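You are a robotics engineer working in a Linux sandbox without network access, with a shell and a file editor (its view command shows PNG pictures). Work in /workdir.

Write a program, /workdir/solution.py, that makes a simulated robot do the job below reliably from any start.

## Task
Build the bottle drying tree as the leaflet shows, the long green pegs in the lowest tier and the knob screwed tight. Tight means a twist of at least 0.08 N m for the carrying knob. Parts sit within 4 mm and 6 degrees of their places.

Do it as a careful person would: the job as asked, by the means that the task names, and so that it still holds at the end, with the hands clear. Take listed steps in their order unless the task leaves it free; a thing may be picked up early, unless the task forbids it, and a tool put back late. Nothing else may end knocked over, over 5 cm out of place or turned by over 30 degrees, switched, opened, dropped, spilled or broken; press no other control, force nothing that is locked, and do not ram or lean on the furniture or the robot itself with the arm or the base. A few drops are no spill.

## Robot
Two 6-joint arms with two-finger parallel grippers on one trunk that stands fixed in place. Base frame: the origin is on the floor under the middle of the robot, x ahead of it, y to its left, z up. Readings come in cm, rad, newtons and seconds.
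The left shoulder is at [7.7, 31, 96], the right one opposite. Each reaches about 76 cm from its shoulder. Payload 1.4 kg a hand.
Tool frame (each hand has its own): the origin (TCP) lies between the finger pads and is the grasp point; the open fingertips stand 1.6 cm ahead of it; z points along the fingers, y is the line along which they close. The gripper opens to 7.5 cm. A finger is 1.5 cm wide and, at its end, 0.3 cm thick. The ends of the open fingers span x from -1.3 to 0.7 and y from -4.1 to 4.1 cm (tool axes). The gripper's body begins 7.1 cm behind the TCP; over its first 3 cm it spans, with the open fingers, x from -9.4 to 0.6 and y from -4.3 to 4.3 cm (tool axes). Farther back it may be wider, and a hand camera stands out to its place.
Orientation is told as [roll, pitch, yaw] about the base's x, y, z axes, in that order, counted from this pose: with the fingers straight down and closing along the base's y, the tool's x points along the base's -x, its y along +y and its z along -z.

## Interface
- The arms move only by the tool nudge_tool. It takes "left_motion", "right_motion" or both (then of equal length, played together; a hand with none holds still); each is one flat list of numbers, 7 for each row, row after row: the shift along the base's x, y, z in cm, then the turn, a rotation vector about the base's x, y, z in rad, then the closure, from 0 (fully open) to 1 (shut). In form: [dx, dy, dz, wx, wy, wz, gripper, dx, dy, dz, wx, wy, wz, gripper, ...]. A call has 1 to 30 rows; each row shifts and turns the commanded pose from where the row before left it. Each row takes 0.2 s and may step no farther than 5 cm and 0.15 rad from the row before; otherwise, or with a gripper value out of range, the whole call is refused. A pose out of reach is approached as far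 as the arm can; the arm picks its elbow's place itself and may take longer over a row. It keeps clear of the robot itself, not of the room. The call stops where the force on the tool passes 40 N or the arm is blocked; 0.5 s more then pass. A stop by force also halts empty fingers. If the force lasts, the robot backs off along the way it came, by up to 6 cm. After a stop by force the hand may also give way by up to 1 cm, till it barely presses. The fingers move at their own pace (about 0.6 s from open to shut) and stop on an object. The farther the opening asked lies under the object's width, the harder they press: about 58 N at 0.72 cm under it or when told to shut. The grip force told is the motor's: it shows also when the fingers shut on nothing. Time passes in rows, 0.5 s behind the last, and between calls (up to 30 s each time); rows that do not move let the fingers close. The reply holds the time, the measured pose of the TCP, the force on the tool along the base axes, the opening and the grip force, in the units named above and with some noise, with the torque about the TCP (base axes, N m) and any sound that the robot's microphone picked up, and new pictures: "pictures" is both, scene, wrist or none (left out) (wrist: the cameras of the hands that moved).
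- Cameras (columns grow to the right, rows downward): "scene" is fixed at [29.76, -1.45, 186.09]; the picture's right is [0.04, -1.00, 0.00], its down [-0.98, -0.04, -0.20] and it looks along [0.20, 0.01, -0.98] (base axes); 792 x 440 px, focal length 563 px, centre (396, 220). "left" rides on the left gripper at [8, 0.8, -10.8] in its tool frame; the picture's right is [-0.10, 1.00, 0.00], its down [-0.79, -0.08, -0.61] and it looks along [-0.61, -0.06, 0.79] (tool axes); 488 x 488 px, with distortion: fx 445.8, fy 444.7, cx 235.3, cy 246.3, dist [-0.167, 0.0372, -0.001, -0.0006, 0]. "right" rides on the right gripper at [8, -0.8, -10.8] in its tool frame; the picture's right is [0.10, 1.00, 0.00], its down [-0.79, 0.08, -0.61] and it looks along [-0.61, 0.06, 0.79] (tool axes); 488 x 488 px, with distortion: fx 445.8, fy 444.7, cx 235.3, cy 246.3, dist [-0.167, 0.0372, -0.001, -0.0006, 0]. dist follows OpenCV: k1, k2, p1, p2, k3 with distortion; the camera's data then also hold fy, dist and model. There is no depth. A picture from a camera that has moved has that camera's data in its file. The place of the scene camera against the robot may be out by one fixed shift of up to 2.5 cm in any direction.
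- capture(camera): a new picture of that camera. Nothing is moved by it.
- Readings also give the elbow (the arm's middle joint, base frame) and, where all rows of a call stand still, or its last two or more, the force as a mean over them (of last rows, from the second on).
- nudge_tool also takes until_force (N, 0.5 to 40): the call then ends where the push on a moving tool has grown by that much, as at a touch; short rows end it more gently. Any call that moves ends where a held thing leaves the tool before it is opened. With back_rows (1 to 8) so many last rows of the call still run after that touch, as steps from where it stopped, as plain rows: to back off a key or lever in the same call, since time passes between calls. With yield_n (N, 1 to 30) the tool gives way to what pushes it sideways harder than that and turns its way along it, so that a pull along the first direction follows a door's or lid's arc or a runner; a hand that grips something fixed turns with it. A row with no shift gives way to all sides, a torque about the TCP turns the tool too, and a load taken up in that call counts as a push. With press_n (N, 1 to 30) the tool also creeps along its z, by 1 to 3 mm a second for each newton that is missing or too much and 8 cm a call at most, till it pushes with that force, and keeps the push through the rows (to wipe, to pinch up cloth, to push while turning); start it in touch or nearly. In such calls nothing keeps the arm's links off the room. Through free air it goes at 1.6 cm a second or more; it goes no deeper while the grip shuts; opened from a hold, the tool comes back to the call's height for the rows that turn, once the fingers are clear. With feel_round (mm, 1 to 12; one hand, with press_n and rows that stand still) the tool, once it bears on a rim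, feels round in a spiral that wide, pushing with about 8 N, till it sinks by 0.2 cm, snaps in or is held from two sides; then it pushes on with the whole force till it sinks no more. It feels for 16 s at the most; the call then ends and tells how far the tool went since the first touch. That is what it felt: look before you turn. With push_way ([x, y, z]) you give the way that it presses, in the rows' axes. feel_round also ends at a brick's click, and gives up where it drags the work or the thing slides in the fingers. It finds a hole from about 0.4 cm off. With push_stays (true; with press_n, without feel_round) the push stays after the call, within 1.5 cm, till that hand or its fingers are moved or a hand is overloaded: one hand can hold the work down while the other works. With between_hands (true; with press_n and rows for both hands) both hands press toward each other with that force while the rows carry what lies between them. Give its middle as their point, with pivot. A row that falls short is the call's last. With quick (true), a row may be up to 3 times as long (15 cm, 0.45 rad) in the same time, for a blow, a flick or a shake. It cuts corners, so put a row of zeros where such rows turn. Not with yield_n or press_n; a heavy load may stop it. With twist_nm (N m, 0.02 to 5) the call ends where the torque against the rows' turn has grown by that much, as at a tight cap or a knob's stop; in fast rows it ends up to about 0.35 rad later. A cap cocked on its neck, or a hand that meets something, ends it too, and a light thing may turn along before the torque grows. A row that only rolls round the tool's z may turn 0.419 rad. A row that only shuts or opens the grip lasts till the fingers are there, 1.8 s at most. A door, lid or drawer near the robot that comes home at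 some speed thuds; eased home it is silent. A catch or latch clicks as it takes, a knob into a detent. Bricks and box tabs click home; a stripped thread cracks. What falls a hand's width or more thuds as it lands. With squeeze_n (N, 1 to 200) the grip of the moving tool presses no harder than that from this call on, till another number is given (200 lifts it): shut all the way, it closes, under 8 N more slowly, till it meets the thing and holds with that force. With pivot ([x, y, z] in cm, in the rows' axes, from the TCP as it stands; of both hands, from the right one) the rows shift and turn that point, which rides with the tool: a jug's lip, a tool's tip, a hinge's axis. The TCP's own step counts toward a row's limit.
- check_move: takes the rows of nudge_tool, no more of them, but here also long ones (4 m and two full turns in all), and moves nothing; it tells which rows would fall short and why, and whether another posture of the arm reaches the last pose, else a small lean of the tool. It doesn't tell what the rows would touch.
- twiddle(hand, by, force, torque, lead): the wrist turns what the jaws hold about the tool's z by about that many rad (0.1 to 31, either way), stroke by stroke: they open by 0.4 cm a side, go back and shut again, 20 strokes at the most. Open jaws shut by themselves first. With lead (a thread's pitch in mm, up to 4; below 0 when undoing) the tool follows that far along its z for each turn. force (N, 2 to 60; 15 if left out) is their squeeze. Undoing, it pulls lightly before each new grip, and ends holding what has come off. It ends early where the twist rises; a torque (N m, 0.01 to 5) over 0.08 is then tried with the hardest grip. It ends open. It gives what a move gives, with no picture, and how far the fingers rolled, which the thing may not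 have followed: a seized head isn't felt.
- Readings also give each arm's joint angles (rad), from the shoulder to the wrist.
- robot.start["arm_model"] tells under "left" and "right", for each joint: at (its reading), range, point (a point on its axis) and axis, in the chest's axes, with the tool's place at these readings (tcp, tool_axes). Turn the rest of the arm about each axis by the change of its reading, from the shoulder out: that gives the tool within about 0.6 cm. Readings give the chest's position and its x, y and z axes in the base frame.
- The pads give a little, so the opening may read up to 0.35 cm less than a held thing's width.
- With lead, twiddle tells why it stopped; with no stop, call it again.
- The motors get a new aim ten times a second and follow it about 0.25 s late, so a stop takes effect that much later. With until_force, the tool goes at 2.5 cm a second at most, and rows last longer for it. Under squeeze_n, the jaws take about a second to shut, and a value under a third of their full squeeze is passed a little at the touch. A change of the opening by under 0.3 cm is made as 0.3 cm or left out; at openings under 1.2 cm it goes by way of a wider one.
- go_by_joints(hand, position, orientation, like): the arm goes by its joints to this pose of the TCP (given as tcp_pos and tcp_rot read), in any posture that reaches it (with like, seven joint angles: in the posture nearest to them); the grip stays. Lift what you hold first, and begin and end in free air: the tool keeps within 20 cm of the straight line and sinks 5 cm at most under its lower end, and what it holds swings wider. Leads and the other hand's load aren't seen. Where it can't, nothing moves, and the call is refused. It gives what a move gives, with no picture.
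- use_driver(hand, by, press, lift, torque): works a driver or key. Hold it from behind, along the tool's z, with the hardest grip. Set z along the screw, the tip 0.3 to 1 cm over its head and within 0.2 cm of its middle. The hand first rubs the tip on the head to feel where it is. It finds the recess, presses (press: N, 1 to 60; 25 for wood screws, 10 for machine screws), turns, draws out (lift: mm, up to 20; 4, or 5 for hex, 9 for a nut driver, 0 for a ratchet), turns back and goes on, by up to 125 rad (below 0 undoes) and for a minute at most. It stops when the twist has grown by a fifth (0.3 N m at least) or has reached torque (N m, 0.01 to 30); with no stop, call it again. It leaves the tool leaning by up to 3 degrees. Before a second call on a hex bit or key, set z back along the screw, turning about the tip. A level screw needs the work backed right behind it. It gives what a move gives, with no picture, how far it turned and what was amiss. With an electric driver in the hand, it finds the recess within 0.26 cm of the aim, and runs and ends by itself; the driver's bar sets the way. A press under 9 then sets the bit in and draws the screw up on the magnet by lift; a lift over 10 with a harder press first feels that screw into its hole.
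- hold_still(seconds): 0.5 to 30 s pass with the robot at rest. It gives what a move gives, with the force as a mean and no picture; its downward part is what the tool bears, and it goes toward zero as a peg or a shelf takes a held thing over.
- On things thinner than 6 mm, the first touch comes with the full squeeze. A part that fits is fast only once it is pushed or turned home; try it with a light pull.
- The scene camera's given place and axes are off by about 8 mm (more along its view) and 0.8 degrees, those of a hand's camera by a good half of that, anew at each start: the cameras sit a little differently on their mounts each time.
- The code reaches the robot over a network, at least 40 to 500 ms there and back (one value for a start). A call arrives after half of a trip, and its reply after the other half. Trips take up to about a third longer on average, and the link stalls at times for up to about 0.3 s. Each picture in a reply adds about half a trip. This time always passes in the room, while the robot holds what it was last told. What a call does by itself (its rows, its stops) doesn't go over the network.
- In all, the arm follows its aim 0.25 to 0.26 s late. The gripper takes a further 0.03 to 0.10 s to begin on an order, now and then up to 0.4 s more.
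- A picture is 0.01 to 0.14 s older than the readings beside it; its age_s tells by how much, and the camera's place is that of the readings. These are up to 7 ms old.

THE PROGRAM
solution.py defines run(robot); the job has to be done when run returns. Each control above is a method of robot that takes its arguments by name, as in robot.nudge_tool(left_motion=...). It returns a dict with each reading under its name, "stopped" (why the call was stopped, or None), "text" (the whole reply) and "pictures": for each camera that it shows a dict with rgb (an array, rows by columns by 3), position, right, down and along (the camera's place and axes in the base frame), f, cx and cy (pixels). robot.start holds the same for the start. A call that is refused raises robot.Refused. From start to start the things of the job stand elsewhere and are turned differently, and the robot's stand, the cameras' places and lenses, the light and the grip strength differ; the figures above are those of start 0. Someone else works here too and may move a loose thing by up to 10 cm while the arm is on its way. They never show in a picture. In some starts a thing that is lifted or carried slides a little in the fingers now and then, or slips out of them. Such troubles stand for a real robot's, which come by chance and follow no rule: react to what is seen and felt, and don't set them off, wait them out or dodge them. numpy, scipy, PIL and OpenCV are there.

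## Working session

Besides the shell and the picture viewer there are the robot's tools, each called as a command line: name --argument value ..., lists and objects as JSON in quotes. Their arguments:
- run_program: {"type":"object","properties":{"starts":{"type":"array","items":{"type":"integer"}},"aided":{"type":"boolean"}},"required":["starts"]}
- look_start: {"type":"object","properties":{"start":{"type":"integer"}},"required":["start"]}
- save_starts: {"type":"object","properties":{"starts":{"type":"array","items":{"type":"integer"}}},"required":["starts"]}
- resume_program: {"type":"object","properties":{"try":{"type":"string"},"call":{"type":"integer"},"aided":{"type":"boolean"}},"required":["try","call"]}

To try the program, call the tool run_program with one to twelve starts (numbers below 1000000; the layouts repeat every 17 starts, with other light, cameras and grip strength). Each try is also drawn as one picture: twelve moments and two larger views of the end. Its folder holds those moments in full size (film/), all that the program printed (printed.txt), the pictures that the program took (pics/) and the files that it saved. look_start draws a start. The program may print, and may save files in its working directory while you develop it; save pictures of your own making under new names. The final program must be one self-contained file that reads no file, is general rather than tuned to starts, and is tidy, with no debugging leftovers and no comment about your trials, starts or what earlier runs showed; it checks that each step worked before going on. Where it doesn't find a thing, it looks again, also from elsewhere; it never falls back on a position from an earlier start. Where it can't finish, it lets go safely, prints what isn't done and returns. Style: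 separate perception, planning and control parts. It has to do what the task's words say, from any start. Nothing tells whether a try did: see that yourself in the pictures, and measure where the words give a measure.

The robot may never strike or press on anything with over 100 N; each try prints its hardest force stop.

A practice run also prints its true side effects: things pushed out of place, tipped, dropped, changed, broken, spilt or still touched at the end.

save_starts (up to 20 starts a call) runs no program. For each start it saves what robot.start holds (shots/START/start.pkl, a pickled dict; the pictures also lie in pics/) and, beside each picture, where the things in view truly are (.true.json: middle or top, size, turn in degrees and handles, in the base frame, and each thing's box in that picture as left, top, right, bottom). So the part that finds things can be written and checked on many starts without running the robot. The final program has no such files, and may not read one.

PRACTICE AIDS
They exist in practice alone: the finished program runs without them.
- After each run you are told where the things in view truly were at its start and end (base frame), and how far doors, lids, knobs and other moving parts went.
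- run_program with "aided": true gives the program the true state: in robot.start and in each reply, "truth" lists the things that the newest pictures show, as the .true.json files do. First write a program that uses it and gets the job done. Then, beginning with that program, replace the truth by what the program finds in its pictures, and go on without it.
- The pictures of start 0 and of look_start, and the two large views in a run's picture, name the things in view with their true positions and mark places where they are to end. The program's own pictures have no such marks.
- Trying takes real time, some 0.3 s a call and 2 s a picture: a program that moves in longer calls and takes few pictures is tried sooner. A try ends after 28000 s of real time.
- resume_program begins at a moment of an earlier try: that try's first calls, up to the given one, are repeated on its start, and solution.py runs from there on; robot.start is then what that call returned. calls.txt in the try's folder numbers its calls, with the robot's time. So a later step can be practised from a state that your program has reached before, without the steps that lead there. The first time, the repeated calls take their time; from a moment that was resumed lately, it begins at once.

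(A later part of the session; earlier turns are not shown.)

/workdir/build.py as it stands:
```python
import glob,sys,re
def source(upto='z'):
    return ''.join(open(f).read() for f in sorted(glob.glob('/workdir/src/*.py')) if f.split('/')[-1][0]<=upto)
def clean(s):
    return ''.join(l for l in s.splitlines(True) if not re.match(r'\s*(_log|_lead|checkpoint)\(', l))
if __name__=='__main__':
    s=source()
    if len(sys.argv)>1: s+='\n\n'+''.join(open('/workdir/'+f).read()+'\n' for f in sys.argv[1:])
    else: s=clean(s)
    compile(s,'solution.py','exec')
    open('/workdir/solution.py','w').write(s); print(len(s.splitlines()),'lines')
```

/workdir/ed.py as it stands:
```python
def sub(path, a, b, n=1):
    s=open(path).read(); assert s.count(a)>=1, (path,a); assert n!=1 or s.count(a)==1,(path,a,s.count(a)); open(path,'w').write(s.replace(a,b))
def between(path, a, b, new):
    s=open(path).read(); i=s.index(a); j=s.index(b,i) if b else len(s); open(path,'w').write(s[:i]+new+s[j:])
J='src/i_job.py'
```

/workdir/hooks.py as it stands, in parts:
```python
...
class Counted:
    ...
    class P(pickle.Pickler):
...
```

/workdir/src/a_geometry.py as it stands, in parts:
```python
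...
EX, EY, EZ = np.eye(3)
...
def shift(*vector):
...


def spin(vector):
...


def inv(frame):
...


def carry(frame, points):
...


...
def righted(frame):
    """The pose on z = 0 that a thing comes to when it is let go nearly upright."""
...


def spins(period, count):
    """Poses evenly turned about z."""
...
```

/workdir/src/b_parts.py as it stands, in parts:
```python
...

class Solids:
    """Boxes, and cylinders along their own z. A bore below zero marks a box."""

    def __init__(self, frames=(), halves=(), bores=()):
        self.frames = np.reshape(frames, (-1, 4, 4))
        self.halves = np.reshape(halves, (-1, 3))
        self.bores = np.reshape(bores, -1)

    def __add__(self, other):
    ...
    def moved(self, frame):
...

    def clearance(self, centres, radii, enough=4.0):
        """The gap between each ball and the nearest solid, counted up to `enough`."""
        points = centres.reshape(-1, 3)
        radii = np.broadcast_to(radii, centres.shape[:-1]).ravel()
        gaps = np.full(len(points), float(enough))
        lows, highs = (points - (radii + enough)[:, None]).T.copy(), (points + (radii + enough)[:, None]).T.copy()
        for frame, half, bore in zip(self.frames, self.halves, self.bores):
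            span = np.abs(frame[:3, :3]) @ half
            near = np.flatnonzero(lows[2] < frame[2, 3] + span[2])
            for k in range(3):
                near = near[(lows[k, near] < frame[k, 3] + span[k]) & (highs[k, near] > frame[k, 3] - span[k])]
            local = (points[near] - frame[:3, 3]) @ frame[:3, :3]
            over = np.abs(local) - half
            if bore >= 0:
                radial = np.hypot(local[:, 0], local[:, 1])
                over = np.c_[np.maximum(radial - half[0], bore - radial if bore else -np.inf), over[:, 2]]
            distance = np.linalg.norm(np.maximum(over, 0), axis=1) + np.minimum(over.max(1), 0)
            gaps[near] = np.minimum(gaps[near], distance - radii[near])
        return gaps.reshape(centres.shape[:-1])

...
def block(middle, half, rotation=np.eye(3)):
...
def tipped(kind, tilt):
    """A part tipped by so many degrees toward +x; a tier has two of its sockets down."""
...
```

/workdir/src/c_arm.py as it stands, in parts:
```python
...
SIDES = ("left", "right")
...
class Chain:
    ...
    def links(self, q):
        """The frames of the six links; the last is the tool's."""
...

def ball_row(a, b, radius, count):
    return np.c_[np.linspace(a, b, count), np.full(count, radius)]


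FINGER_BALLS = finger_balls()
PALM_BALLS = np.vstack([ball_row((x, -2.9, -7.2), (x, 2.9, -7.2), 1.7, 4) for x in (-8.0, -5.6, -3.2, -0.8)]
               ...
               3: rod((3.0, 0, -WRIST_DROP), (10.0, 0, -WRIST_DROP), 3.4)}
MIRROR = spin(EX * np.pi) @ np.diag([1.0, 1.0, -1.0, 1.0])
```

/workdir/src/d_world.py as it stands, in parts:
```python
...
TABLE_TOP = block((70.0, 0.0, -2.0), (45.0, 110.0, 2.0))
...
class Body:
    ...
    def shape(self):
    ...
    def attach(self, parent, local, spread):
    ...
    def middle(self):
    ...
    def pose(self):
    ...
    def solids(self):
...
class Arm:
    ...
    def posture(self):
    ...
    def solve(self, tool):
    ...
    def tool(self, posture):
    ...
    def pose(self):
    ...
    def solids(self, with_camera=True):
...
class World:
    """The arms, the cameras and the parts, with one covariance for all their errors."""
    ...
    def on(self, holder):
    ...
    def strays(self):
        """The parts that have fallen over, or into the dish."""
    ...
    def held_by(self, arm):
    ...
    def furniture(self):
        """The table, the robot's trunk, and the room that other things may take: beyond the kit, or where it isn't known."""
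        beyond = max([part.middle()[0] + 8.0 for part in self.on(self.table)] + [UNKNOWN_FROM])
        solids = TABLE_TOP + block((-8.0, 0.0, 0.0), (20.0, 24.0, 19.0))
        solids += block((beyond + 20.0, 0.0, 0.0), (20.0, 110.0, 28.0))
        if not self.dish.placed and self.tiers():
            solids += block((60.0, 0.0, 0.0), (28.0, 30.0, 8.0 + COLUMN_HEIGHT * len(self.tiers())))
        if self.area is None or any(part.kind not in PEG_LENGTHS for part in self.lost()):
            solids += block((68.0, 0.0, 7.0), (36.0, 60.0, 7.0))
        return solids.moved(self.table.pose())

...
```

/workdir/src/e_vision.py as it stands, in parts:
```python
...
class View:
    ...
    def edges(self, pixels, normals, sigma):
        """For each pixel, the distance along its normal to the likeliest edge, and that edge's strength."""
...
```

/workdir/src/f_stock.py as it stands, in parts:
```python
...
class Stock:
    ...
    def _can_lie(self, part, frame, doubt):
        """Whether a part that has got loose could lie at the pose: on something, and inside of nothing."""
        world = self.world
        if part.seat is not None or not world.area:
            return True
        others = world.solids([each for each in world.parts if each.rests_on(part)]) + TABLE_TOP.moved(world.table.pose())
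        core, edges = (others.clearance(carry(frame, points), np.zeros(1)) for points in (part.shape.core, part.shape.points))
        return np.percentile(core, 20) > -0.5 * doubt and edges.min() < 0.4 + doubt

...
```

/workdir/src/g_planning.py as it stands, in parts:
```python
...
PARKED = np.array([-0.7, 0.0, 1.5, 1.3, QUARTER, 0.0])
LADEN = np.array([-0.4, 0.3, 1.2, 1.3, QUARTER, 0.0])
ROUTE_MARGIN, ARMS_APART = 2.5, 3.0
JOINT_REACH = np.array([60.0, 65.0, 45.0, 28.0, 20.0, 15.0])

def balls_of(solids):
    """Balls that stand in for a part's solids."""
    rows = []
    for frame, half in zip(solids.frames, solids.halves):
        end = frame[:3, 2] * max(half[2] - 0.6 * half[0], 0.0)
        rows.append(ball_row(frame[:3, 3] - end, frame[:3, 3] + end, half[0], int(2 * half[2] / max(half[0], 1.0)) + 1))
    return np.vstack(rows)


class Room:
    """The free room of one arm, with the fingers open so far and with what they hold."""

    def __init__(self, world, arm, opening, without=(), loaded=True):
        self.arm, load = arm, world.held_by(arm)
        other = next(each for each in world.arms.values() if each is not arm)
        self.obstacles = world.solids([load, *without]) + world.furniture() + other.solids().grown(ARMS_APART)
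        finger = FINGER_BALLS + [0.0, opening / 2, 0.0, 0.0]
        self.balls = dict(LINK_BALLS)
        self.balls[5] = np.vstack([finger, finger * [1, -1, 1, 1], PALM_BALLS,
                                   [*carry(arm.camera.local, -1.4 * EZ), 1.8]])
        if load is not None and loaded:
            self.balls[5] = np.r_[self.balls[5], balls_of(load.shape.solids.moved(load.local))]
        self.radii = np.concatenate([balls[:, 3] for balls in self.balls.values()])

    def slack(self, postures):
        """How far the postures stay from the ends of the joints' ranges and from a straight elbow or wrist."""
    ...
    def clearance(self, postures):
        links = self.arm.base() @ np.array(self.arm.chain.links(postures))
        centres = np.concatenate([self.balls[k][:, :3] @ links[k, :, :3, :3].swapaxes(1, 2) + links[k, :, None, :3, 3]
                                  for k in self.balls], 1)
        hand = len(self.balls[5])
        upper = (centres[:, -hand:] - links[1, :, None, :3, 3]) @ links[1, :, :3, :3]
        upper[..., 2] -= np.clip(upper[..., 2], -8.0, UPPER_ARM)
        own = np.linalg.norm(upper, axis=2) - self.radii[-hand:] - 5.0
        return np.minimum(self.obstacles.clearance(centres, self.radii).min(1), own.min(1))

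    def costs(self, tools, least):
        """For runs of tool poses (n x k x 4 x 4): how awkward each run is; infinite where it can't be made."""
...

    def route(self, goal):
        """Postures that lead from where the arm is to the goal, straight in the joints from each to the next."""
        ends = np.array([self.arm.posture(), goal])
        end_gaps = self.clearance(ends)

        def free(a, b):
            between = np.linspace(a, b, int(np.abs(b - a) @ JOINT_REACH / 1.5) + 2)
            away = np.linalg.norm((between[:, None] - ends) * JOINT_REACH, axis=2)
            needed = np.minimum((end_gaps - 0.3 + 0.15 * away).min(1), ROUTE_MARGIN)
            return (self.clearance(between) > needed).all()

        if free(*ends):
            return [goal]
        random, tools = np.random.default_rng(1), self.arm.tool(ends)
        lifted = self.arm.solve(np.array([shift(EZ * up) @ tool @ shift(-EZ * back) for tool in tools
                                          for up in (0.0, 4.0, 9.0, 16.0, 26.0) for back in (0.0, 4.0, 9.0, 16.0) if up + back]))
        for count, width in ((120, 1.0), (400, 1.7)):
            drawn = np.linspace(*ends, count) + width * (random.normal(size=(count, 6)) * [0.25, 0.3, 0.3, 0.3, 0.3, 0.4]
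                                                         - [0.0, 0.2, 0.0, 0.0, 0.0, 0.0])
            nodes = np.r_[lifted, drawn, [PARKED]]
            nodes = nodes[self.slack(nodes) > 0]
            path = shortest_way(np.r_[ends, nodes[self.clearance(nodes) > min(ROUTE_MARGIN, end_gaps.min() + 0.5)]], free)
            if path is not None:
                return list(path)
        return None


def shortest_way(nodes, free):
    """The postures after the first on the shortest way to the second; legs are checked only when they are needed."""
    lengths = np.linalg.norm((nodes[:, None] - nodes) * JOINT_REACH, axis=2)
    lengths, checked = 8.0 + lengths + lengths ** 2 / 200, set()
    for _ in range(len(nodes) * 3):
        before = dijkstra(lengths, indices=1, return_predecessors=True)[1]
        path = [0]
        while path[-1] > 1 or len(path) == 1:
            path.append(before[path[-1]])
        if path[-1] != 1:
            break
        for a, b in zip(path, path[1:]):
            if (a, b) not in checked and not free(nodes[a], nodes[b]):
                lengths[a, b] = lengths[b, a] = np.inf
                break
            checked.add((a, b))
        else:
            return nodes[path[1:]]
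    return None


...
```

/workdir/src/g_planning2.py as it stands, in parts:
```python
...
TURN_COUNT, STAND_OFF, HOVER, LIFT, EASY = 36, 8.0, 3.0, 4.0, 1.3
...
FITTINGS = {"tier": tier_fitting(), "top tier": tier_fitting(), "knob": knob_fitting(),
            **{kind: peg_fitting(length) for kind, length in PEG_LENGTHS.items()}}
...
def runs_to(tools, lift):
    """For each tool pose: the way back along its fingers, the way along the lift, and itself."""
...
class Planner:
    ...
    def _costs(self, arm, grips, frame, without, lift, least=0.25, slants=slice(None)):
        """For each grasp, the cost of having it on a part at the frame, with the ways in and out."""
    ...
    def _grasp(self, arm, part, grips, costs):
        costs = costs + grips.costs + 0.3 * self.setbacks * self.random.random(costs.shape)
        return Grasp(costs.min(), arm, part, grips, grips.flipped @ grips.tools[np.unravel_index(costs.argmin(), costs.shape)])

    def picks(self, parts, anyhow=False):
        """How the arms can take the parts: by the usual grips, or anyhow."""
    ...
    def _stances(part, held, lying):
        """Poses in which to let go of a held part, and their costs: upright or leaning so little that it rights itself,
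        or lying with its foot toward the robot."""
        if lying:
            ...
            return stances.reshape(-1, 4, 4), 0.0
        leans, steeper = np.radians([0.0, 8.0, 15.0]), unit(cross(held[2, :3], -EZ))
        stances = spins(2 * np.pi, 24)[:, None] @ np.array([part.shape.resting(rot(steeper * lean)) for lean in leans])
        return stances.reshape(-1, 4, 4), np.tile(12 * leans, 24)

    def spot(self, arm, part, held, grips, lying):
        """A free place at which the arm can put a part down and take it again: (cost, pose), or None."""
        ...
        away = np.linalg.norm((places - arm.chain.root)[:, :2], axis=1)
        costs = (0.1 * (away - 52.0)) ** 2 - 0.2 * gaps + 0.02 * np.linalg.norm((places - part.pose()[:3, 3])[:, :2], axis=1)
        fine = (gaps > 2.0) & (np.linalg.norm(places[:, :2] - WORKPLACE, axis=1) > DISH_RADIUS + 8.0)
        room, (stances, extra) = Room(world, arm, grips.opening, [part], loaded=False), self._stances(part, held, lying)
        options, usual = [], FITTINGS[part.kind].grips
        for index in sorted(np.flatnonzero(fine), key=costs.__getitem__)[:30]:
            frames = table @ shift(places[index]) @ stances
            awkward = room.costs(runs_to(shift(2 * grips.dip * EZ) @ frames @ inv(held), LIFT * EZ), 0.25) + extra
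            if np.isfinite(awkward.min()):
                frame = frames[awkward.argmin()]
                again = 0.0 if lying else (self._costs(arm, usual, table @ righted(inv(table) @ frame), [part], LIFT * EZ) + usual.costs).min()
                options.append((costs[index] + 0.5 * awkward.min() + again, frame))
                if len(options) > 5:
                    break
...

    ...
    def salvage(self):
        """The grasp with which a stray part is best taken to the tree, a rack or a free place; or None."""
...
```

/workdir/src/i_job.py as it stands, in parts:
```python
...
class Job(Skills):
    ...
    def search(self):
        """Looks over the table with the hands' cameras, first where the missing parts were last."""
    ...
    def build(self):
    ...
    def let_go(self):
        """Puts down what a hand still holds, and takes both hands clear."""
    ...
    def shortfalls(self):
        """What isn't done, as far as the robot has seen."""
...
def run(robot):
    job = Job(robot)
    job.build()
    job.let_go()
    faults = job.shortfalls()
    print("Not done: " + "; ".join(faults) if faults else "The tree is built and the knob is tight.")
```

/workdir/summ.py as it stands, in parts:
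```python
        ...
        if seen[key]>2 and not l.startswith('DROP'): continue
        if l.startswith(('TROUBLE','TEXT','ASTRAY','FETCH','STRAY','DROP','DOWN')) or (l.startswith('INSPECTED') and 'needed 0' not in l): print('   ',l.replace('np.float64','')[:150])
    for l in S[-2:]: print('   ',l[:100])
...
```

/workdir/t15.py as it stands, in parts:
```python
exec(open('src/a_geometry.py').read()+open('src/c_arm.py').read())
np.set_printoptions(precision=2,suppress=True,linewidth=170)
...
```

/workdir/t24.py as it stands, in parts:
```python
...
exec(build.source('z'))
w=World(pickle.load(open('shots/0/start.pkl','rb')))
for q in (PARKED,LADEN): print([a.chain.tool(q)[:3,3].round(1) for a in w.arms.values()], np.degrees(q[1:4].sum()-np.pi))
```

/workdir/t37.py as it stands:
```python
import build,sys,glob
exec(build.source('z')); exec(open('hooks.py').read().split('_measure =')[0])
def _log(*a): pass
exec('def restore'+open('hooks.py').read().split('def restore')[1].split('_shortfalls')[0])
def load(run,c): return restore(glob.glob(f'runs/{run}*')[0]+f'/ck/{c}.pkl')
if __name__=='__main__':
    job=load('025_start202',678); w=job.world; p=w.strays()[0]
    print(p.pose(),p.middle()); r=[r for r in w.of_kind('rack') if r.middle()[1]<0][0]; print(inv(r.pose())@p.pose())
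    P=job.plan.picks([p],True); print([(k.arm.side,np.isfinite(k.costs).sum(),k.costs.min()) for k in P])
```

```bash
cd /workdir && cat > t41.py <<'E'
from t37 import *
import re
D=pickle.load(open('runs/027_start208/keep.pkl','rb'))
start=pickle.load(open('shots/0/start.pkl','rb'))
w=World(start)
bad={s:[] for s in SIDES}; good={s:[] for s in SIDES}
for s,Q,t in D:
    k=30
    if 'short' in t:
        rows=[int(x) for x in re.search(r'short: row ([\d, ]+)',t).group(1).replace(',',' ').split()]; k=rows[0]-1
        if 'body' in t: bad[s].append(Q[k])
    good[s]+=list(Q[:k])
bad['left'].append([1.27,0.94,1.25,0.15,2.15,0.54])
def gaps(sol,Q):
    out=[]
    for s in SIDES:
        r=Room(w,w.arms[s],7.5); r.obstacles=sol; out.append(r.clearance(np.array(Q[s])))
    return np.concatenate(out)
def balls(Q):
    out=[]
    for s in SIDES:
        r=Room(w,w.arms[s],7.5); links=np.array(w.arms[s].chain.links(np.array(Q[s])))
        c=np.concatenate([r.balls[k][:, :3] @ links[k, :, :3, :3].swapaxes(1, 2) + links[k, :, None, :3, 3] for k in r.balls], 1); out.append(c)
    return np.concatenate(out), r.radii
G,R=balls(good); B,_=balls(bad)
# front-most free surface: for z bands and |y| bands the least x - r of good balls (hand and forearm only)
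for z0 in range(75,175,10):
    row=[]
    for y0 in (0,5,10,15,20,25,30):
        m=(G[...,2]>z0)&(G[...,2]<z0+10)&(abs(G[...,1])>y0)&(abs(G[...,1])<y0+5); m[:,:5]=False
        row.append((G[...,0]-R)[m].min() if m.any() else np.nan)
    print(z0,np.round(row))
for name,sol in dict(a=block((-5,0,80),(21,32,24))+block((0,0,150),(9,9,50))+block((0,0,175),(22,22,35)),
   b=block((-5,0,80),(21.5,32,23))+block((0,0,150),(8,9,50))+block((0,0,175),(14,20,35))).items():
    gb,gg=gaps(sol,bad),gaps(sol,good); print(name,np.sort(gb)[-6:],(gg<0.25).mean())
E
python3 t41.py
```

```text
75 [18. 18. 17. 18. 20. 21. 23.]
85 [15. 12. 13. 13. 15. 18. 18.]
95 [-0. -3. -1.  1.  4. 14. 16.]
105 [ -3.  -8. -10.  -7.  -2.   2.   1.]
115 [ -4.  -9. -10.  -8. -19. -11. -14.]
125 [ -5.  -7.  -9.  -9. -16. -14. -13.]
135 [ -2.  -1.  -8.  -7. -10. -13. -16.]
145 [ -0.  -1.  -4. -10. -13. -15. -19.]
155 [  3.   3.  -7.  -8.  -9. -15. -18.]
165 [ nan   8.  -5.  -2.  -6. -12. -14.]
a [-7.58 -7.57 -7.49 -4.45 -4.34 -4.22] 0.9981843857171676
b [-6.59 -6.57 -6.49 -3.77 -3.45 -3.34] 0.9981843857171676
```

```bash
cd /workdir && cat >> t41.py <<'E'
print('---')
def g2(sol):
    return sol.clearance(B[:,5:],R[5:],10).min(1), sol.clearance(G[:,5:],R[5:],10).min(1)
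for name,sol in dict(a=block((-4,0,80),(20,30,22))+block((0,0,150),(9,9,50))+block((0,0,175),(16,20,35)),
   b=block((-4,0,80),(21,32,23))+block((0,0,150),(8,9,50))+block((0,0,175),(14,18,30)),
   c=block((-4,0,80),(20.5,32,21))+block((-2,0,150),(12,14,50)),
   d=block((-4,0,80),(20.5,32,21))+block((-2,0,150),(12,18,50))).items():
    gb,gg=g2(sol); print(name,np.sort(gb)[-6:],(gg<0.25).mean())
E
python3 t41.py | sed -n '/---/,$p'
```

```text
---
a [-3.27 -2.64 -1.55 -1.38 -0.48 -0.02] 0.09468092260103557
b [-4.27 -3.64 -2.55 -2.38 -1.48 -1.43] 0.06778293322574137
c [-3.77 -3.14 -2.05 -1.88 -0.98 -0.23] 0.05857037186470311
d [-3.77 -3.14 -2.05 -1.88 -0.98 -0.23] 0.08533387129312084
```

```bash
cd /workdir && cp -r src old/src5 && python3 - <<'E'
from ed import *
G='src/g_planning.py'
sub('src/c_arm.py',"MIRROR = spin(","ROBOT_BODY = block((-4.0, 0.0, 80.0), (20.5, 32.0, 21.0)) + block((-2.0, 0.0, 150.0), (12.0, 14.0, 50.0))\nMIRROR = spin(")
sub('src/d_world.py','''"""The table, the robot's trunk, and the room that other things may take: beyond the kit, or where it isn't known."""''','''"""The table, and the room that other things may take: beyond the kit, or where it isn't known."""''')
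sub('src/d_world.py','''        solids = TABLE_TOP + block((-8.0, 0.0, 0.0), (20.0, 24.0, 19.0))
        solids += block(''','''        solids = TABLE_TOP + block(''')
sub(G,'''        hand = len(self.balls[5])
''','''        hand, below_elbow = len(self.balls[5]), slice(len(self.balls[1]), None)
''')
sub(G,'''        return np.minimum(self.obstacles.clearance(centres, self.radii).min(1), own.min(1))
''','''        body = ROBOT_BODY.clearance(centres[:, below_elbow], self.radii[below_elbow])
        return np.hstack([self.obstacles.clearance(centres, self.radii), own, body]).min(1)
''')
between(G,'    def route(self, goal):','def shortest_way','''    def route(self, goal):
        """Postures that lead from where the arm is to the goal, straight in the joints from each to the next; or None.
        The margin grows with the distance from both ends, and is made smaller where no way has it."""
        ends, random = np.array([self.arm.posture(), goal]), np.random.default_rng(1)
        end_gaps = self.clearance(ends)

        def free(care, a, b):
            between = np.linspace(a, b, int(np.abs(b - a) @ JOINT_REACH / 1.5) + 2)
            return (self.clearance(between) > needed(care, between)).all()

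        def needed(care, postures):
            away = np.linalg.norm((postures[:, None] - ends) * JOINT_REACH, axis=2)
            return np.minimum((end_gaps - 0.3 + 0.15 * care * away).min(1), care * ROUTE_MARGIN)

        if free(1.0, *ends):
            return [goal]
        lifted = self.arm.solve(np.array([shift(EZ * up) @ tool @ shift(-EZ * back) for tool in self.arm.tool(ends)
                                          for up in (0.0, 4.0, 9.0, 16.0, 26.0) for back in (0.0, 4.0, 9.0, 16.0) if up + back]))
        for count, width, care in ((120, 1.0, 1.0), (400, 1.7, 1.0), (200, 0.6, 0.4), (200, 1.0, 0.1)):
            drawn = np.linspace(*ends, count) + width * (random.normal(size=(count, 6)) * [0.25, 0.3, 0.3, 0.3, 0.3, 0.4]
                                                         - [0.0, 0.2, 0.0, 0.0, 0.0, 0.0])
            nodes = np.r_[lifted, drawn, [PARKED]]
            nodes = nodes[self.slack(nodes) > 0]
            path = shortest_way(np.r_[ends, nodes[self.clearance(nodes) > needed(care, nodes)]], functools.partial(free, care))
            if path is not None:
                return list(path)
        return None


''')
E
cat > t43.py <<'E'
from t37 import *
import time
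for run,c in (('026_start207',214),('026_start210',387)):
    job=load(run,c); w=job.world
    for h in job.hands:
        p=w.held_by(h.arm)
        if p:
            r=Room(w,h.arm,h.arm.opening); t=time.time()
            print(run,p.kind,p.middle(),'q',h.arm.posture(),'gap',r.clearance(h.arm.posture()[None]),'slack',r.slack(h.arm.posture()))
            way=r.route(LADEN); print(way and np.round(way,2), time.time()-t)
            if way:
                Q=np.vstack([np.linspace(a,b,12) for a,b in zip([h.arm.posture()]+way,way)]); print(r.clearance(Q).round(1))
E
OMP_NUM_THREADS=1 python3 t43.py
```

```text
026_start207 green [43.09 33.33 81.69] q [-0.33  0.14  2.45  0.04  1.09 -0.44] gap [0.86] slack 0.3010764403834081
[[-0.38  0.02  1.76  1.    0.64 -0.73]
 [-0.4   0.3   1.2   1.3   1.57  0.  ]] 2.8297550678253174
[0.9 0.7 0.8 2.2 3.8 4.  4.  4.  4.  4.  4.  4.  4.  4.  4.  4.  4.  4.  4.  4.  4.  4.  4.  4. ]
026_start210 white [46.84 16.89 78.62] q [ 0.6   0.57  2.12  0.09  2.   -1.93] gap [1.21] slack 0.07770742124803842
[[ 0.31  0.53  1.85  0.33  2.47 -1.49]
 [-0.03  0.43  1.47  0.65  2.   -0.74]
 [-0.4   0.3   1.2   1.3   1.57  0.  ]] 2.0077364444732666
[1.2 1.9 2.  1.9 2.  2.2 2.1 2.2 2.6 3.1 3.5 4.  4.  4.  4.  4.  4.  4.  4.  4.  4.  4.  4.  4.  4.  4.  4.  4.  4.  4.  4.  4.  4.  4.  4.  4. ]
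```

```bash
cd /workdir && python3 - <<'E'
from ed import *
between('src/g_planning.py','def balls_of','class Room','')
sub('src/g_planning.py','balls_of(load.shape.solids.moved(load.local))','load.shape.solids.moved(load.local).balls()')
between('src/c_arm.py','def ball_row','FINGER_BALLS =','')
sub('src/b_parts.py','class Solids:','''def ball_row(a, b, radius, count):
    return np.c_[np.linspace(a, b, count), np.full(count, radius)]


class Solids:''')
sub('src/b_parts.py','''    def clearance(self, centres''','''    def balls(self):
        """Balls (x, y, z, radius) that stand in for the solids."""
        ends = self.frames[:, :3, 2] * np.maximum(self.halves[:, 2:] - 0.6 * self.halves[:, :1], 0.0)
        return np.vstack([ball_row(middle - end, middle + end, half[0], int(2 * half[2] / max(half[0], 1.0)) + 1)
                          for middle, end, half in zip(self.frames[:, :3, 3], ends, self.halves)])

    def clearance(self, centres''')
sub('src/f_stock.py','''        core, edges = (others.clearance(carry(frame, points), np.zeros(1)) for points in (part.shape.core, part.shape.points))
        return np.percentile(core, 20) > -0.5 * doubt and edges.min() < 0.4 + doubt''','''        core, balls = carry(frame, part.shape.core), part.shape.solids.moved(frame).balls()
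        return (np.percentile(others.clearance(core, np.zeros(1)), 20) > -0.5 * doubt
                and others.clearance(balls[:, :3], balls[:, 3]).min() < 0.4 + doubt)''')
E
awk '/^DROP 67/,/^SEATED knob/' runs/026_start208/log.txt | grep -E "^(DROP|STRAY|DOWN|TROUBLE|INSPECTED|ADOPT|FETCH|BRING|SEATED)" | sed 's/np.float64//g' | cut -c1-200
```

```text
DROP 679 knob18 row 3 at [ 59.25 -16.98  87.09]
TROUBLE 679 dropped on purpose
ADOPT 682 knob18 1.44 [ 84.4  -60.8   75.65] [-0.23  0.85  0.47] False
INSPECTED 688 knob18 needed 2 misses 3 [ 84.39 -60.39  75.58] [-0.38  0.82  0.43]
INSPECTED 691 tier15 needed 0 misses 0 [48.49 -0.24 87.72] [ 0.   -0.01  1.  ]
ADOPT 696 knob18 1.38 [ 56.4  -16.8   76.04] [-0.26  0.97 -0.  ] False
INSPECTED 700 knob18 needed 0 misses 0 [ 56.29 -16.93  76.1 ] [-0.28  0.96 -0.  ]
STRAY 701 [('knob18', 'table')] ((7.0), 'knob18', 'right', 120, 4.34)
TROUBLE 709 there is no place to put the knob down
DOWN knob18 [ 57.1  -37.48   2.17] 90.0
STRAY 722 [('knob18', 'table')] ((5.07), 'knob18', 'right', 108, 4.34)
DOWN knob18 [ 57.19 -38.01   2.17] 90.0
STRAY 739 [('knob18', 'table')] ((5.11), 'knob18', 'right', 108, 4.34)
DOWN knob18 [ 57.1  -37.48   2.17] 90.0
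STRAY 756 [('knob18', 'table')] ((5.12), 'knob18', 'right', 108, 4.34)
DOWN knob18 [ 57.46 -36.48   2.17] 90.0
STRAY 773 [('knob18', 'table')] ((4.76), 'knob18', 'right', 104, 4.34)
DOWN knob18 [ 54.69 -36.95   2.17] 90.0
STRAY 790 [('knob18', 'table')] ((4.39), 'knob18', 'right', 100, 4.34)
DOWN knob18 [ 54.96 -36.48   2.17] 90.0
STRAY 807 [('knob18', 'table')] ((6.01), 'knob18', 'right', 95, 4.34)
SEATED knob18 True top tier [ 0.04  0.07 11.17 -0.15  0.35 -0.  ]
```

```bash
cd /workdir && cat > t44.py <<'E'
from t37 import *
import time
job=load('026_start208',720); w=job.world; P=job.plan; k=w.strays()[0]
print(k.pose())
for pick in P.picks([k],True):
    print(pick.arm.side)
    for i in np.flatnonzero(np.isfinite(pick.costs).any(1)):
        g=P._grasp(pick.arm,k,pick.grips,np.where(np.arange(len(pick.costs))[:,None]==i,pick.costs,np.inf))
        s=np.degrees(np.arctan2(-g.tool[2,0],-g.tool[2,2]))
        if pick.arm.side=='right' and abs(s)<112:
            t=time.time(); sp=P.spot(g.arm,k,inv(g.tool),g.grips,False)
            print(i,round(s),round(pick.costs[i].min(),2),np.isfinite(pick.costs[i]).sum(),'spot',sp and round(sp[0],2), round(time.time()-t,1))
E
OMP_NUM_THREADS=1 python3 t44.py
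```

```text
[[ -0.02  -0.06   1.    57.  ]
 [  0.71   0.7    0.06 -36.75]
 [ -0.7    0.71   0.03  76.03]
 [  0.     0.     0.     1.  ]]
right
57 110 1.87 2 spot None 0.0
87 108 0.47 4 spot None 0.0
```

```bash
cd /workdir && cat > t44.py <<'E'
from t37 import *
import time
job=load('026_start208',720); w=job.world; P=job.plan; k=w.strays()[0]
print([(p.kind,p.middle()) for p in w.on(w.table)], w.area)
arm=w.arms['right']; g=FITTINGS['knob'].other_grips[0]; room=Room(w,arm,g.opening,[k],loaded=False)
for i in range(len(g.tools)):
    T=k.pose()@g.tools[i]; s=np.degrees(np.arctan2(-(g.tools[i,0])[2,0],-(g.tools[i,0])[2,2]))
    j=np.argmin(T[:,2,2])
    R=runs_to(T[j],LIFT*EZ); Q=arm.solve(R)[0]
    if 40<abs(s)<125: print(i,round(s),'slack',room.slack(Q).min().round(2),'gap',room.clearance(Q).round(2),Q[-1])
E
OMP_NUM_THREADS=1 python3 t44.py | sed -n '1p;18,60p'
```

```text
[('dish', array([48.46, -0.43, 75.87])), ('rack', array([40.94, 27.1 , 77.08])), ('rack', array([ 41.72, -22.92,  77.07])), ('knob', array([ 58.56, -36.66,  76.07]))] (array([ 33.66, -31.48]), array([60.74, 47.9 ]))
44 45 slack -0.61 gap [ 1.02  0.33  1.04  0.26 -0.41] [-0.08  1.65  0.24  2.01  1.73 -0.04]
45 50 slack -0.55 gap [0.98 0.85 1.1  0.69 0.21] [-0.08  1.63  0.24  1.95  1.73 -0.05]
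46 55 slack -0.49 gap [1.14 1.29 1.4  1.17 0.49] [-0.08  1.61  0.24  1.88  1.72 -0.06]
47 60 slack -0.43 gap [1.5  1.64 1.91 1.63 0.2 ] [-0.08  1.59  0.24  1.82  1.71 -0.08]
48 65 slack -0.37 gap [ 1.53  1.28  1.33  1.23 -0.03] [-0.08  1.57  0.24  1.75  1.71 -0.09]
49 70 slack -0.31 gap [ 0.86  0.53  0.58  0.44 -0.18] [-0.08  1.55  0.24  1.68  1.7  -0.1 ]
50 75 slack -0.28 gap [ 0.26 -0.16 -0.11 -0.28 -0.4 ] [-0.08  1.53  0.24  1.61  1.69 -0.11]
51 80 slack -0.28 gap [-0.27 -0.79 -0.74 -0.95 -1.1 ] [-0.08  1.52  0.24  1.53  1.68 -0.13]
52 85 slack -0.28 gap [-0.74 -1.36 -1.32 -1.56 -1.74] [-0.09  1.5   0.24  1.46  1.67 -0.14]
53 90 slack -0.28 gap [-1.16 -1.87 -1.84 -2.12 -2.32] [-0.09  1.49  0.24  1.38  1.66 -0.15]
54 95 slack -0.28 gap [-1.52 -2.32 -2.31 -2.61 -2.84] [-0.09  1.48  0.24  1.31  1.64 -0.16]
55 100 slack 0.14 gap [ 0.13 -0.78 -1.59 -1.59 -1.59] [-0.1   1.23  0.76  0.96  1.63 -0.17]
56 105 slack 0.43 gap [2.54 1.23 0.08 0.08 0.08] [-0.1   1.1   1.02  0.74  1.61 -0.18]
57 110 slack 0.64 gap [4.   3.29 1.81 1.81 0.3 ] [-0.11  1.01  1.21  0.56  1.59 -0.19]
58 115 slack 0.81 gap [4.   3.88 3.57 2.31 0.31] [-0.11  0.94  1.37  0.38  1.58 -0.19]
59 120 slack 0.95 gap [4.   3.74 4.   2.34 0.34] [-0.12  0.88  1.51  0.21  1.56 -0.2 ]
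72 48 slack -0.59 gap [0.97 0.97 1.04 0.62 0.14] [-0.08  1.63  0.24  1.99  1.73 -0.04]
73 52 slack -0.54 gap [1.   1.13 1.15 1.02 0.37] [-0.08  1.61  0.24  1.93  1.72 -0.05]
74 56 slack -0.49 gap [1.15 1.41 1.41 1.45 0.81] [-0.08  1.59  0.24  1.88  1.72 -0.06]
75 60 slack -0.44 gap [1.43 1.73 1.8  1.79 0.82] [-0.08  1.57  0.24  1.83  1.71 -0.07]
76 64 slack -0.4 gap [1.74 1.48 1.54 1.42 0.66] [-0.08  1.56  0.24  1.77  1.71 -0.08]
77 68 slack -0.35 gap [1.21 0.88 0.94 0.79 0.55] [-0.08  1.54  0.24  1.72  1.7  -0.1 ]
78 72 slack -0.3 gap [0.72 0.32 0.37 0.2  0.08] [-0.08  1.53  0.24  1.66  1.7  -0.11]
79 76 slack -0.28 gap [ 0.27 -0.2  -0.15 -0.36 -0.51] [-0.08  1.51  0.24  1.61  1.69 -0.12]
80 80 slack -0.28 gap [-0.13 -0.69 -0.64 -0.88 -1.05] [-0.08  1.5   0.24  1.55  1.68 -0.13]
81 84 slack -0.28 gap [-0.49 -1.13 -1.09 -1.36 -1.56] [-0.09  1.49  0.24  1.49  1.67 -0.13]
82 88 slack -0.28 gap [-0.81 -1.54 -1.51 -1.8  -2.02] [-0.09  1.48  0.24  1.43  1.66 -0.14]
83 92 slack -0.28 gap [-1.1  -1.91 -1.89 -2.21 -2.45] [-0.09  1.47  0.24  1.37  1.65 -0.15]
84 96 slack -0.28 gap [-1.1  -2.23 -2.24 -2.58 -2.77] [-0.09  1.41  0.35  1.25  1.64 -0.16]
85 100 slack 0.15 gap [ 0.59 -0.6  -1.41 -1.41 -1.41] [-0.1   1.2   0.77  0.97  1.63 -0.17]
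86 104 slack 0.39 gap [ 2.54  1.07 -0.01 -0.01 -0.01] [-0.1   1.09  0.99  0.79  1.62 -0.18]
87 108 slack 0.57 gap [4.   2.77 1.42 1.42 1.14] [-0.1   1.01  1.15  0.64  1.6  -0.18]
88 112 slack 0.72 gap [4.   4.   2.87 2.87 1.12] [-0.11  0.95  1.3   0.49  1.59 -0.19]
89 116 slack 0.86 gap [4.   4.   4.   3.11 1.11] [-0.11  0.89  1.42  0.35  1.57 -0.19]
90 120 slack 0.98 gap [4.   4.   4.   3.11 1.11] [-0.12  0.85  1.53  0.22  1.56 -0.2 ]
91 124 slack 0.92 gap [4.  4.  4.  3.1 1.1] [-0.12  0.81  1.64  0.08  1.54 -0.2 ]
```

```bash
cd /workdir && python3 - <<'E'
from ed import *
G='src/g_planning2.py'
sub(G,"costs = costs + grips.costs + 0.3 * self.setbacks * self.random.random(costs.shape)","costs = costs + grips.costs + self.setbacks * (0.3 * self.random.random(costs.shape) + 0.7 * self.random.random())")
between(G,'''        or lying with its foot toward the robot."""''','        leans, steeper','''        or lying, best flat and with its foot toward the robot."""
        if lying:
            rest, count = 116 if "tier" in part.kind else 90, min(FITTINGS[part.kind].symmetry, 12)
            ways = [(yaw, raised) for yaw in np.radians(range(0, 360, 24)) for raised in (0, 25, 50)]
            stances = np.vstack([spin(EZ * yaw) @ tipped(part.kind, rest - raised) @ spins(2 * np.pi, count) for yaw, raised in ways])
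            return stances, np.repeat([2 * (1 - np.cos(yaw)) + 0.3 * raised for yaw, raised in ways], count)
''')
sub(G,"costs = (0.1 * (away - 52.0)) ** 2","costs = (0.1 * (away - (36.0 if lying else 52.0))) ** 2")
between(G,"        options, usual = [], FITTINGS","        for index in sorted","        options, next_grips = [], FITTINGS[part.kind].other_grips[0] if lying else FITTINGS[part.kind].grips\n")
between(G,"                again = 0.0 if lying","                if len(options) > 5",'''                rest = frame if lying else table @ righted(inv(table) @ frame)
                again = (self._costs(arm, next_grips, rest, [part], LIFT * EZ) + next_grips.costs).min()
                options.append((costs[index] + 0.5 * awkward.min() + (min(again, 10.0) if lying else again), frame))
''')
sub(J,'''    job.build()
    job.let_go()
    faults = job.shortfalls()
    print("Not done: " + "; ".join(faults) if faults else "The tree is built and the knob is tight.")''','''    try:
        job.build()
    finally:
        job.let_go()
        faults = job.shortfalls()
        print("Not done: " + "; ".join(faults) if faults else "The tree is built and the knob is tight.")''')
E
cat > t44.py <<'E'
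from t37 import *
import time
for run,c in (('026_start208',709),('026_start209',230)):
    job=load(run,c); w=job.world; P=job.plan; P.setbacks=0
    h=[h for h in job.hands if w.held_by(h.arm)][0]; k=w.held_by(h.arm); t=time.time()
    G=[g for g in [FITTINGS[k.kind].grips,*FITTINGS[k.kind].other_grips] if g.width==h.grips.width and g.opening==h.grips.opening][0]
    sp=P.spot(h.arm,k,k.local,h.grips,True); print(run,k.kind,h.side,sp and (round(sp[0],2),sp[1][:3,3],sp[1][:3,2]),time.time()-t)
    k.attach(w.table,inv(w.table.pose())@sp[1],0.0); t=time.time()
    g=P.salvage(); print(g and (g.cost,g.arm.side,np.degrees(np.arccos(-g.tool[2,2]))),time.time()-t)
E
OMP_NUM_THREADS=1 python3 t44.py
```

```text
026_start208 knob right None 0.16957378387451172Traceback (most recent call last):
  File "/workdir/t44.py", line 8, in <module>
    k.attach(w.table,inv(w.table.pose())@sp[1],0.0); t=time.time()
                                         ~~^^^
TypeError: 'NoneType' object is not subscriptable
```

```bash
cd /workdir && cat > t45.py <<'E'
from t37 import *
job=load('026_start208',709); w=job.world; P=job.plan; P.setbacks=0
h=[h for h in job.hands if w.held_by(h.arm)][0]; k=w.held_by(h.arm); arm=h.arm
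print(k.local, inv(k.local))
st,ex=P._stances(k,k.local,True); room=Room(w,arm,h.grips.opening,[k],loaded=False)
for pl in ((40,-45),(57,-37),(50,-45)):
    T=w.table.pose()@shift(*pl,0)@st@inv(k.local); R=runs_to(T,LIFT*EZ); Q=arm.solve(R)
    sl=room.slack(Q).min(1); gp=room.clearance(Q.reshape(-1,6)).reshape(-1,5)
    o=np.argsort(-np.where(sl>0,gp.min(1),-9))[:4]
    for i in o: print(pl,ex[i].round(1),sl[i].round(2),gp[i],T[i,:3,2])
E
OMP_NUM_THREADS=1 python3 t45.py
```

```text
[[ 0.34 -0.36 -0.87  2.13]
 [ 0.76  0.65  0.03 -0.09]
 [ 0.55 -0.67  0.5  -1.32]
 [ 0.    0.    0.    1.  ]] [[ 0.34  0.76  0.55  0.06]
 [-0.36  0.65 -0.67 -0.04]
 [-0.87  0.03  0.5   2.51]
 [ 0.    0.    0.    1.  ]]
(40, -45) 1.4 0.66 [4.   3.68 4.   2.23 0.23] [ 0.08 -0.5  -0.86]
(40, -45) 0.2 0.38 [4.   3.68 4.   2.23 0.23] [ 0.42 -0.28 -0.86]
(40, -45) 2.2 0.54 [4.   3.68 4.   2.23 0.23] [-0.13 -0.49 -0.86]
(40, -45) 0.2 0.49 [4.   3.68 4.   2.23 0.23] [ 0.49  0.13 -0.86]
(57, -37) 0.2 0.94 [4.   3.68 4.   2.23 0.23] [ 0.42 -0.28 -0.86]
(57, -37) 0.7 0.78 [4.   3.68 3.43 2.23 0.23] [ 0.28 -0.42 -0.86]
(57, -37) 1.4 0.39 [2.03 1.74 1.46 1.46 0.23] [ 0.08 -0.5  -0.86]
(57, -37) 1.4 0.48 [4.   3.68 4.   2.23 0.23] [ 0.23  0.45 -0.86]
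(50, -45) 0.2 0.8 [4.   3.68 4.   2.23 0.23] [ 0.42 -0.28 -0.86]
(50, -45) 0.7 0.9 [4.   3.68 4.   2.23 0.23] [ 0.28 -0.42 -0.86]
(50, -45) 1.4 0.73 [4.   3.68 4.   2.23 0.23] [ 0.08 -0.5  -0.86]
(50, -45) 2.2 0.34 [4.   3.68 4.   2.23 0.23] [-0.13 -0.49 -0.86]
```

```bash
cd /workdir && python3 - <<'E'
from ed import *
G='src/g_planning2.py'
sub(G,"@ frames @ inv(held), LIFT * EZ), 0.25) + extra","@ frames @ inv(held), LIFT * EZ), 0.0) + extra")
E
OMP_NUM_THREADS=1 python3 t44.py; cat t38.py | head -30
```

```text
026_start208 knob right (np.float64(5.5), array([ 49.6 , -37.48,  76.04]), array([ 1.,  0., -0.])) 0.3054218292236328
(np.float64(4.979681005070584), 'right', np.float64(90.0)) 0.06422567367553711
026_start209 green left (np.float64(11.39), array([48.15, 47.42, 74.39]), array([ 0.31, -0.95, -0.  ])) 0.23561811447143555
(np.float64(5.38941554505255), 'left', np.float64(120.00000000000001)) 0.31409192085266113
"""offline: the first scene picture after each drop"""
from t37 import *
import t32, json, re, time
T37=sys.modules['t37']
def truth_at(R,c):
    for l in open(R+'/truth.txt'):
        if int(l.split(' ',1)[0])==c: return json.loads(l.split(' ',1)[1])
def scenes(R): return [int(l.split(' ',1)[0]) for l in open(R+'/truth.txt')]
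for R in sorted(sum([glob.glob('runs/'+a+'*') for a in sys.argv[1:]],[])):
    for l in open(R+'/log.txt'):
        if not l.startswith('DROP'): continue
        c=int(l.split()[1]); s=[x for x in scenes(R) if x>c]
        if not s: continue
        job=restore(f'{R}/ck/{c}.pkl'); w=job.world; t=time.process_time()
        part=next(w.held_by(a) for a in w.arms.values() if w.held_by(a)); part.lose()
        for p in w.strays(): p.lose()
        for a in w.arms.values(): a._moved_to(PARKED.copy())
        sight=Sight(w,w.scene_camera,t32.pic(t32.picture_of(R,s[0])))
        job.stock.check(sight); job.stock.gather(sight)
        T=truth_at(R,s[0]); T=T['things'] if isinstance(T,dict) else T
        key={'green':'long','white':'short','knob':'knob'}.get(part.kind,'tier')
        known=[p.middle() for p in w.parts if p not in job.stock.finds]
        cand=[np.array(t_.get('centre',t_.get('middle'))) for t_ in T if key in t_['name']]
        cand=[x for x in cand if min(np.linalg.norm(x-k) for k in known)>2.8]
        print(R[5:],c,part.kind,'truth',[x.round(1).tolist() for x in cand],'found',[(p.kind,p.middle().round(1).tolist(),round(job.stock.sureness(sight.fits[p],p),2),round(sight.fits[p].share,2)) for p in job.stock.finds],f'{time.process_time()-t:.1f}s',flush=True)
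```

```bash
cd /workdir && python3 build.py hooks.py x5.py
```

```text
2528 lines
```

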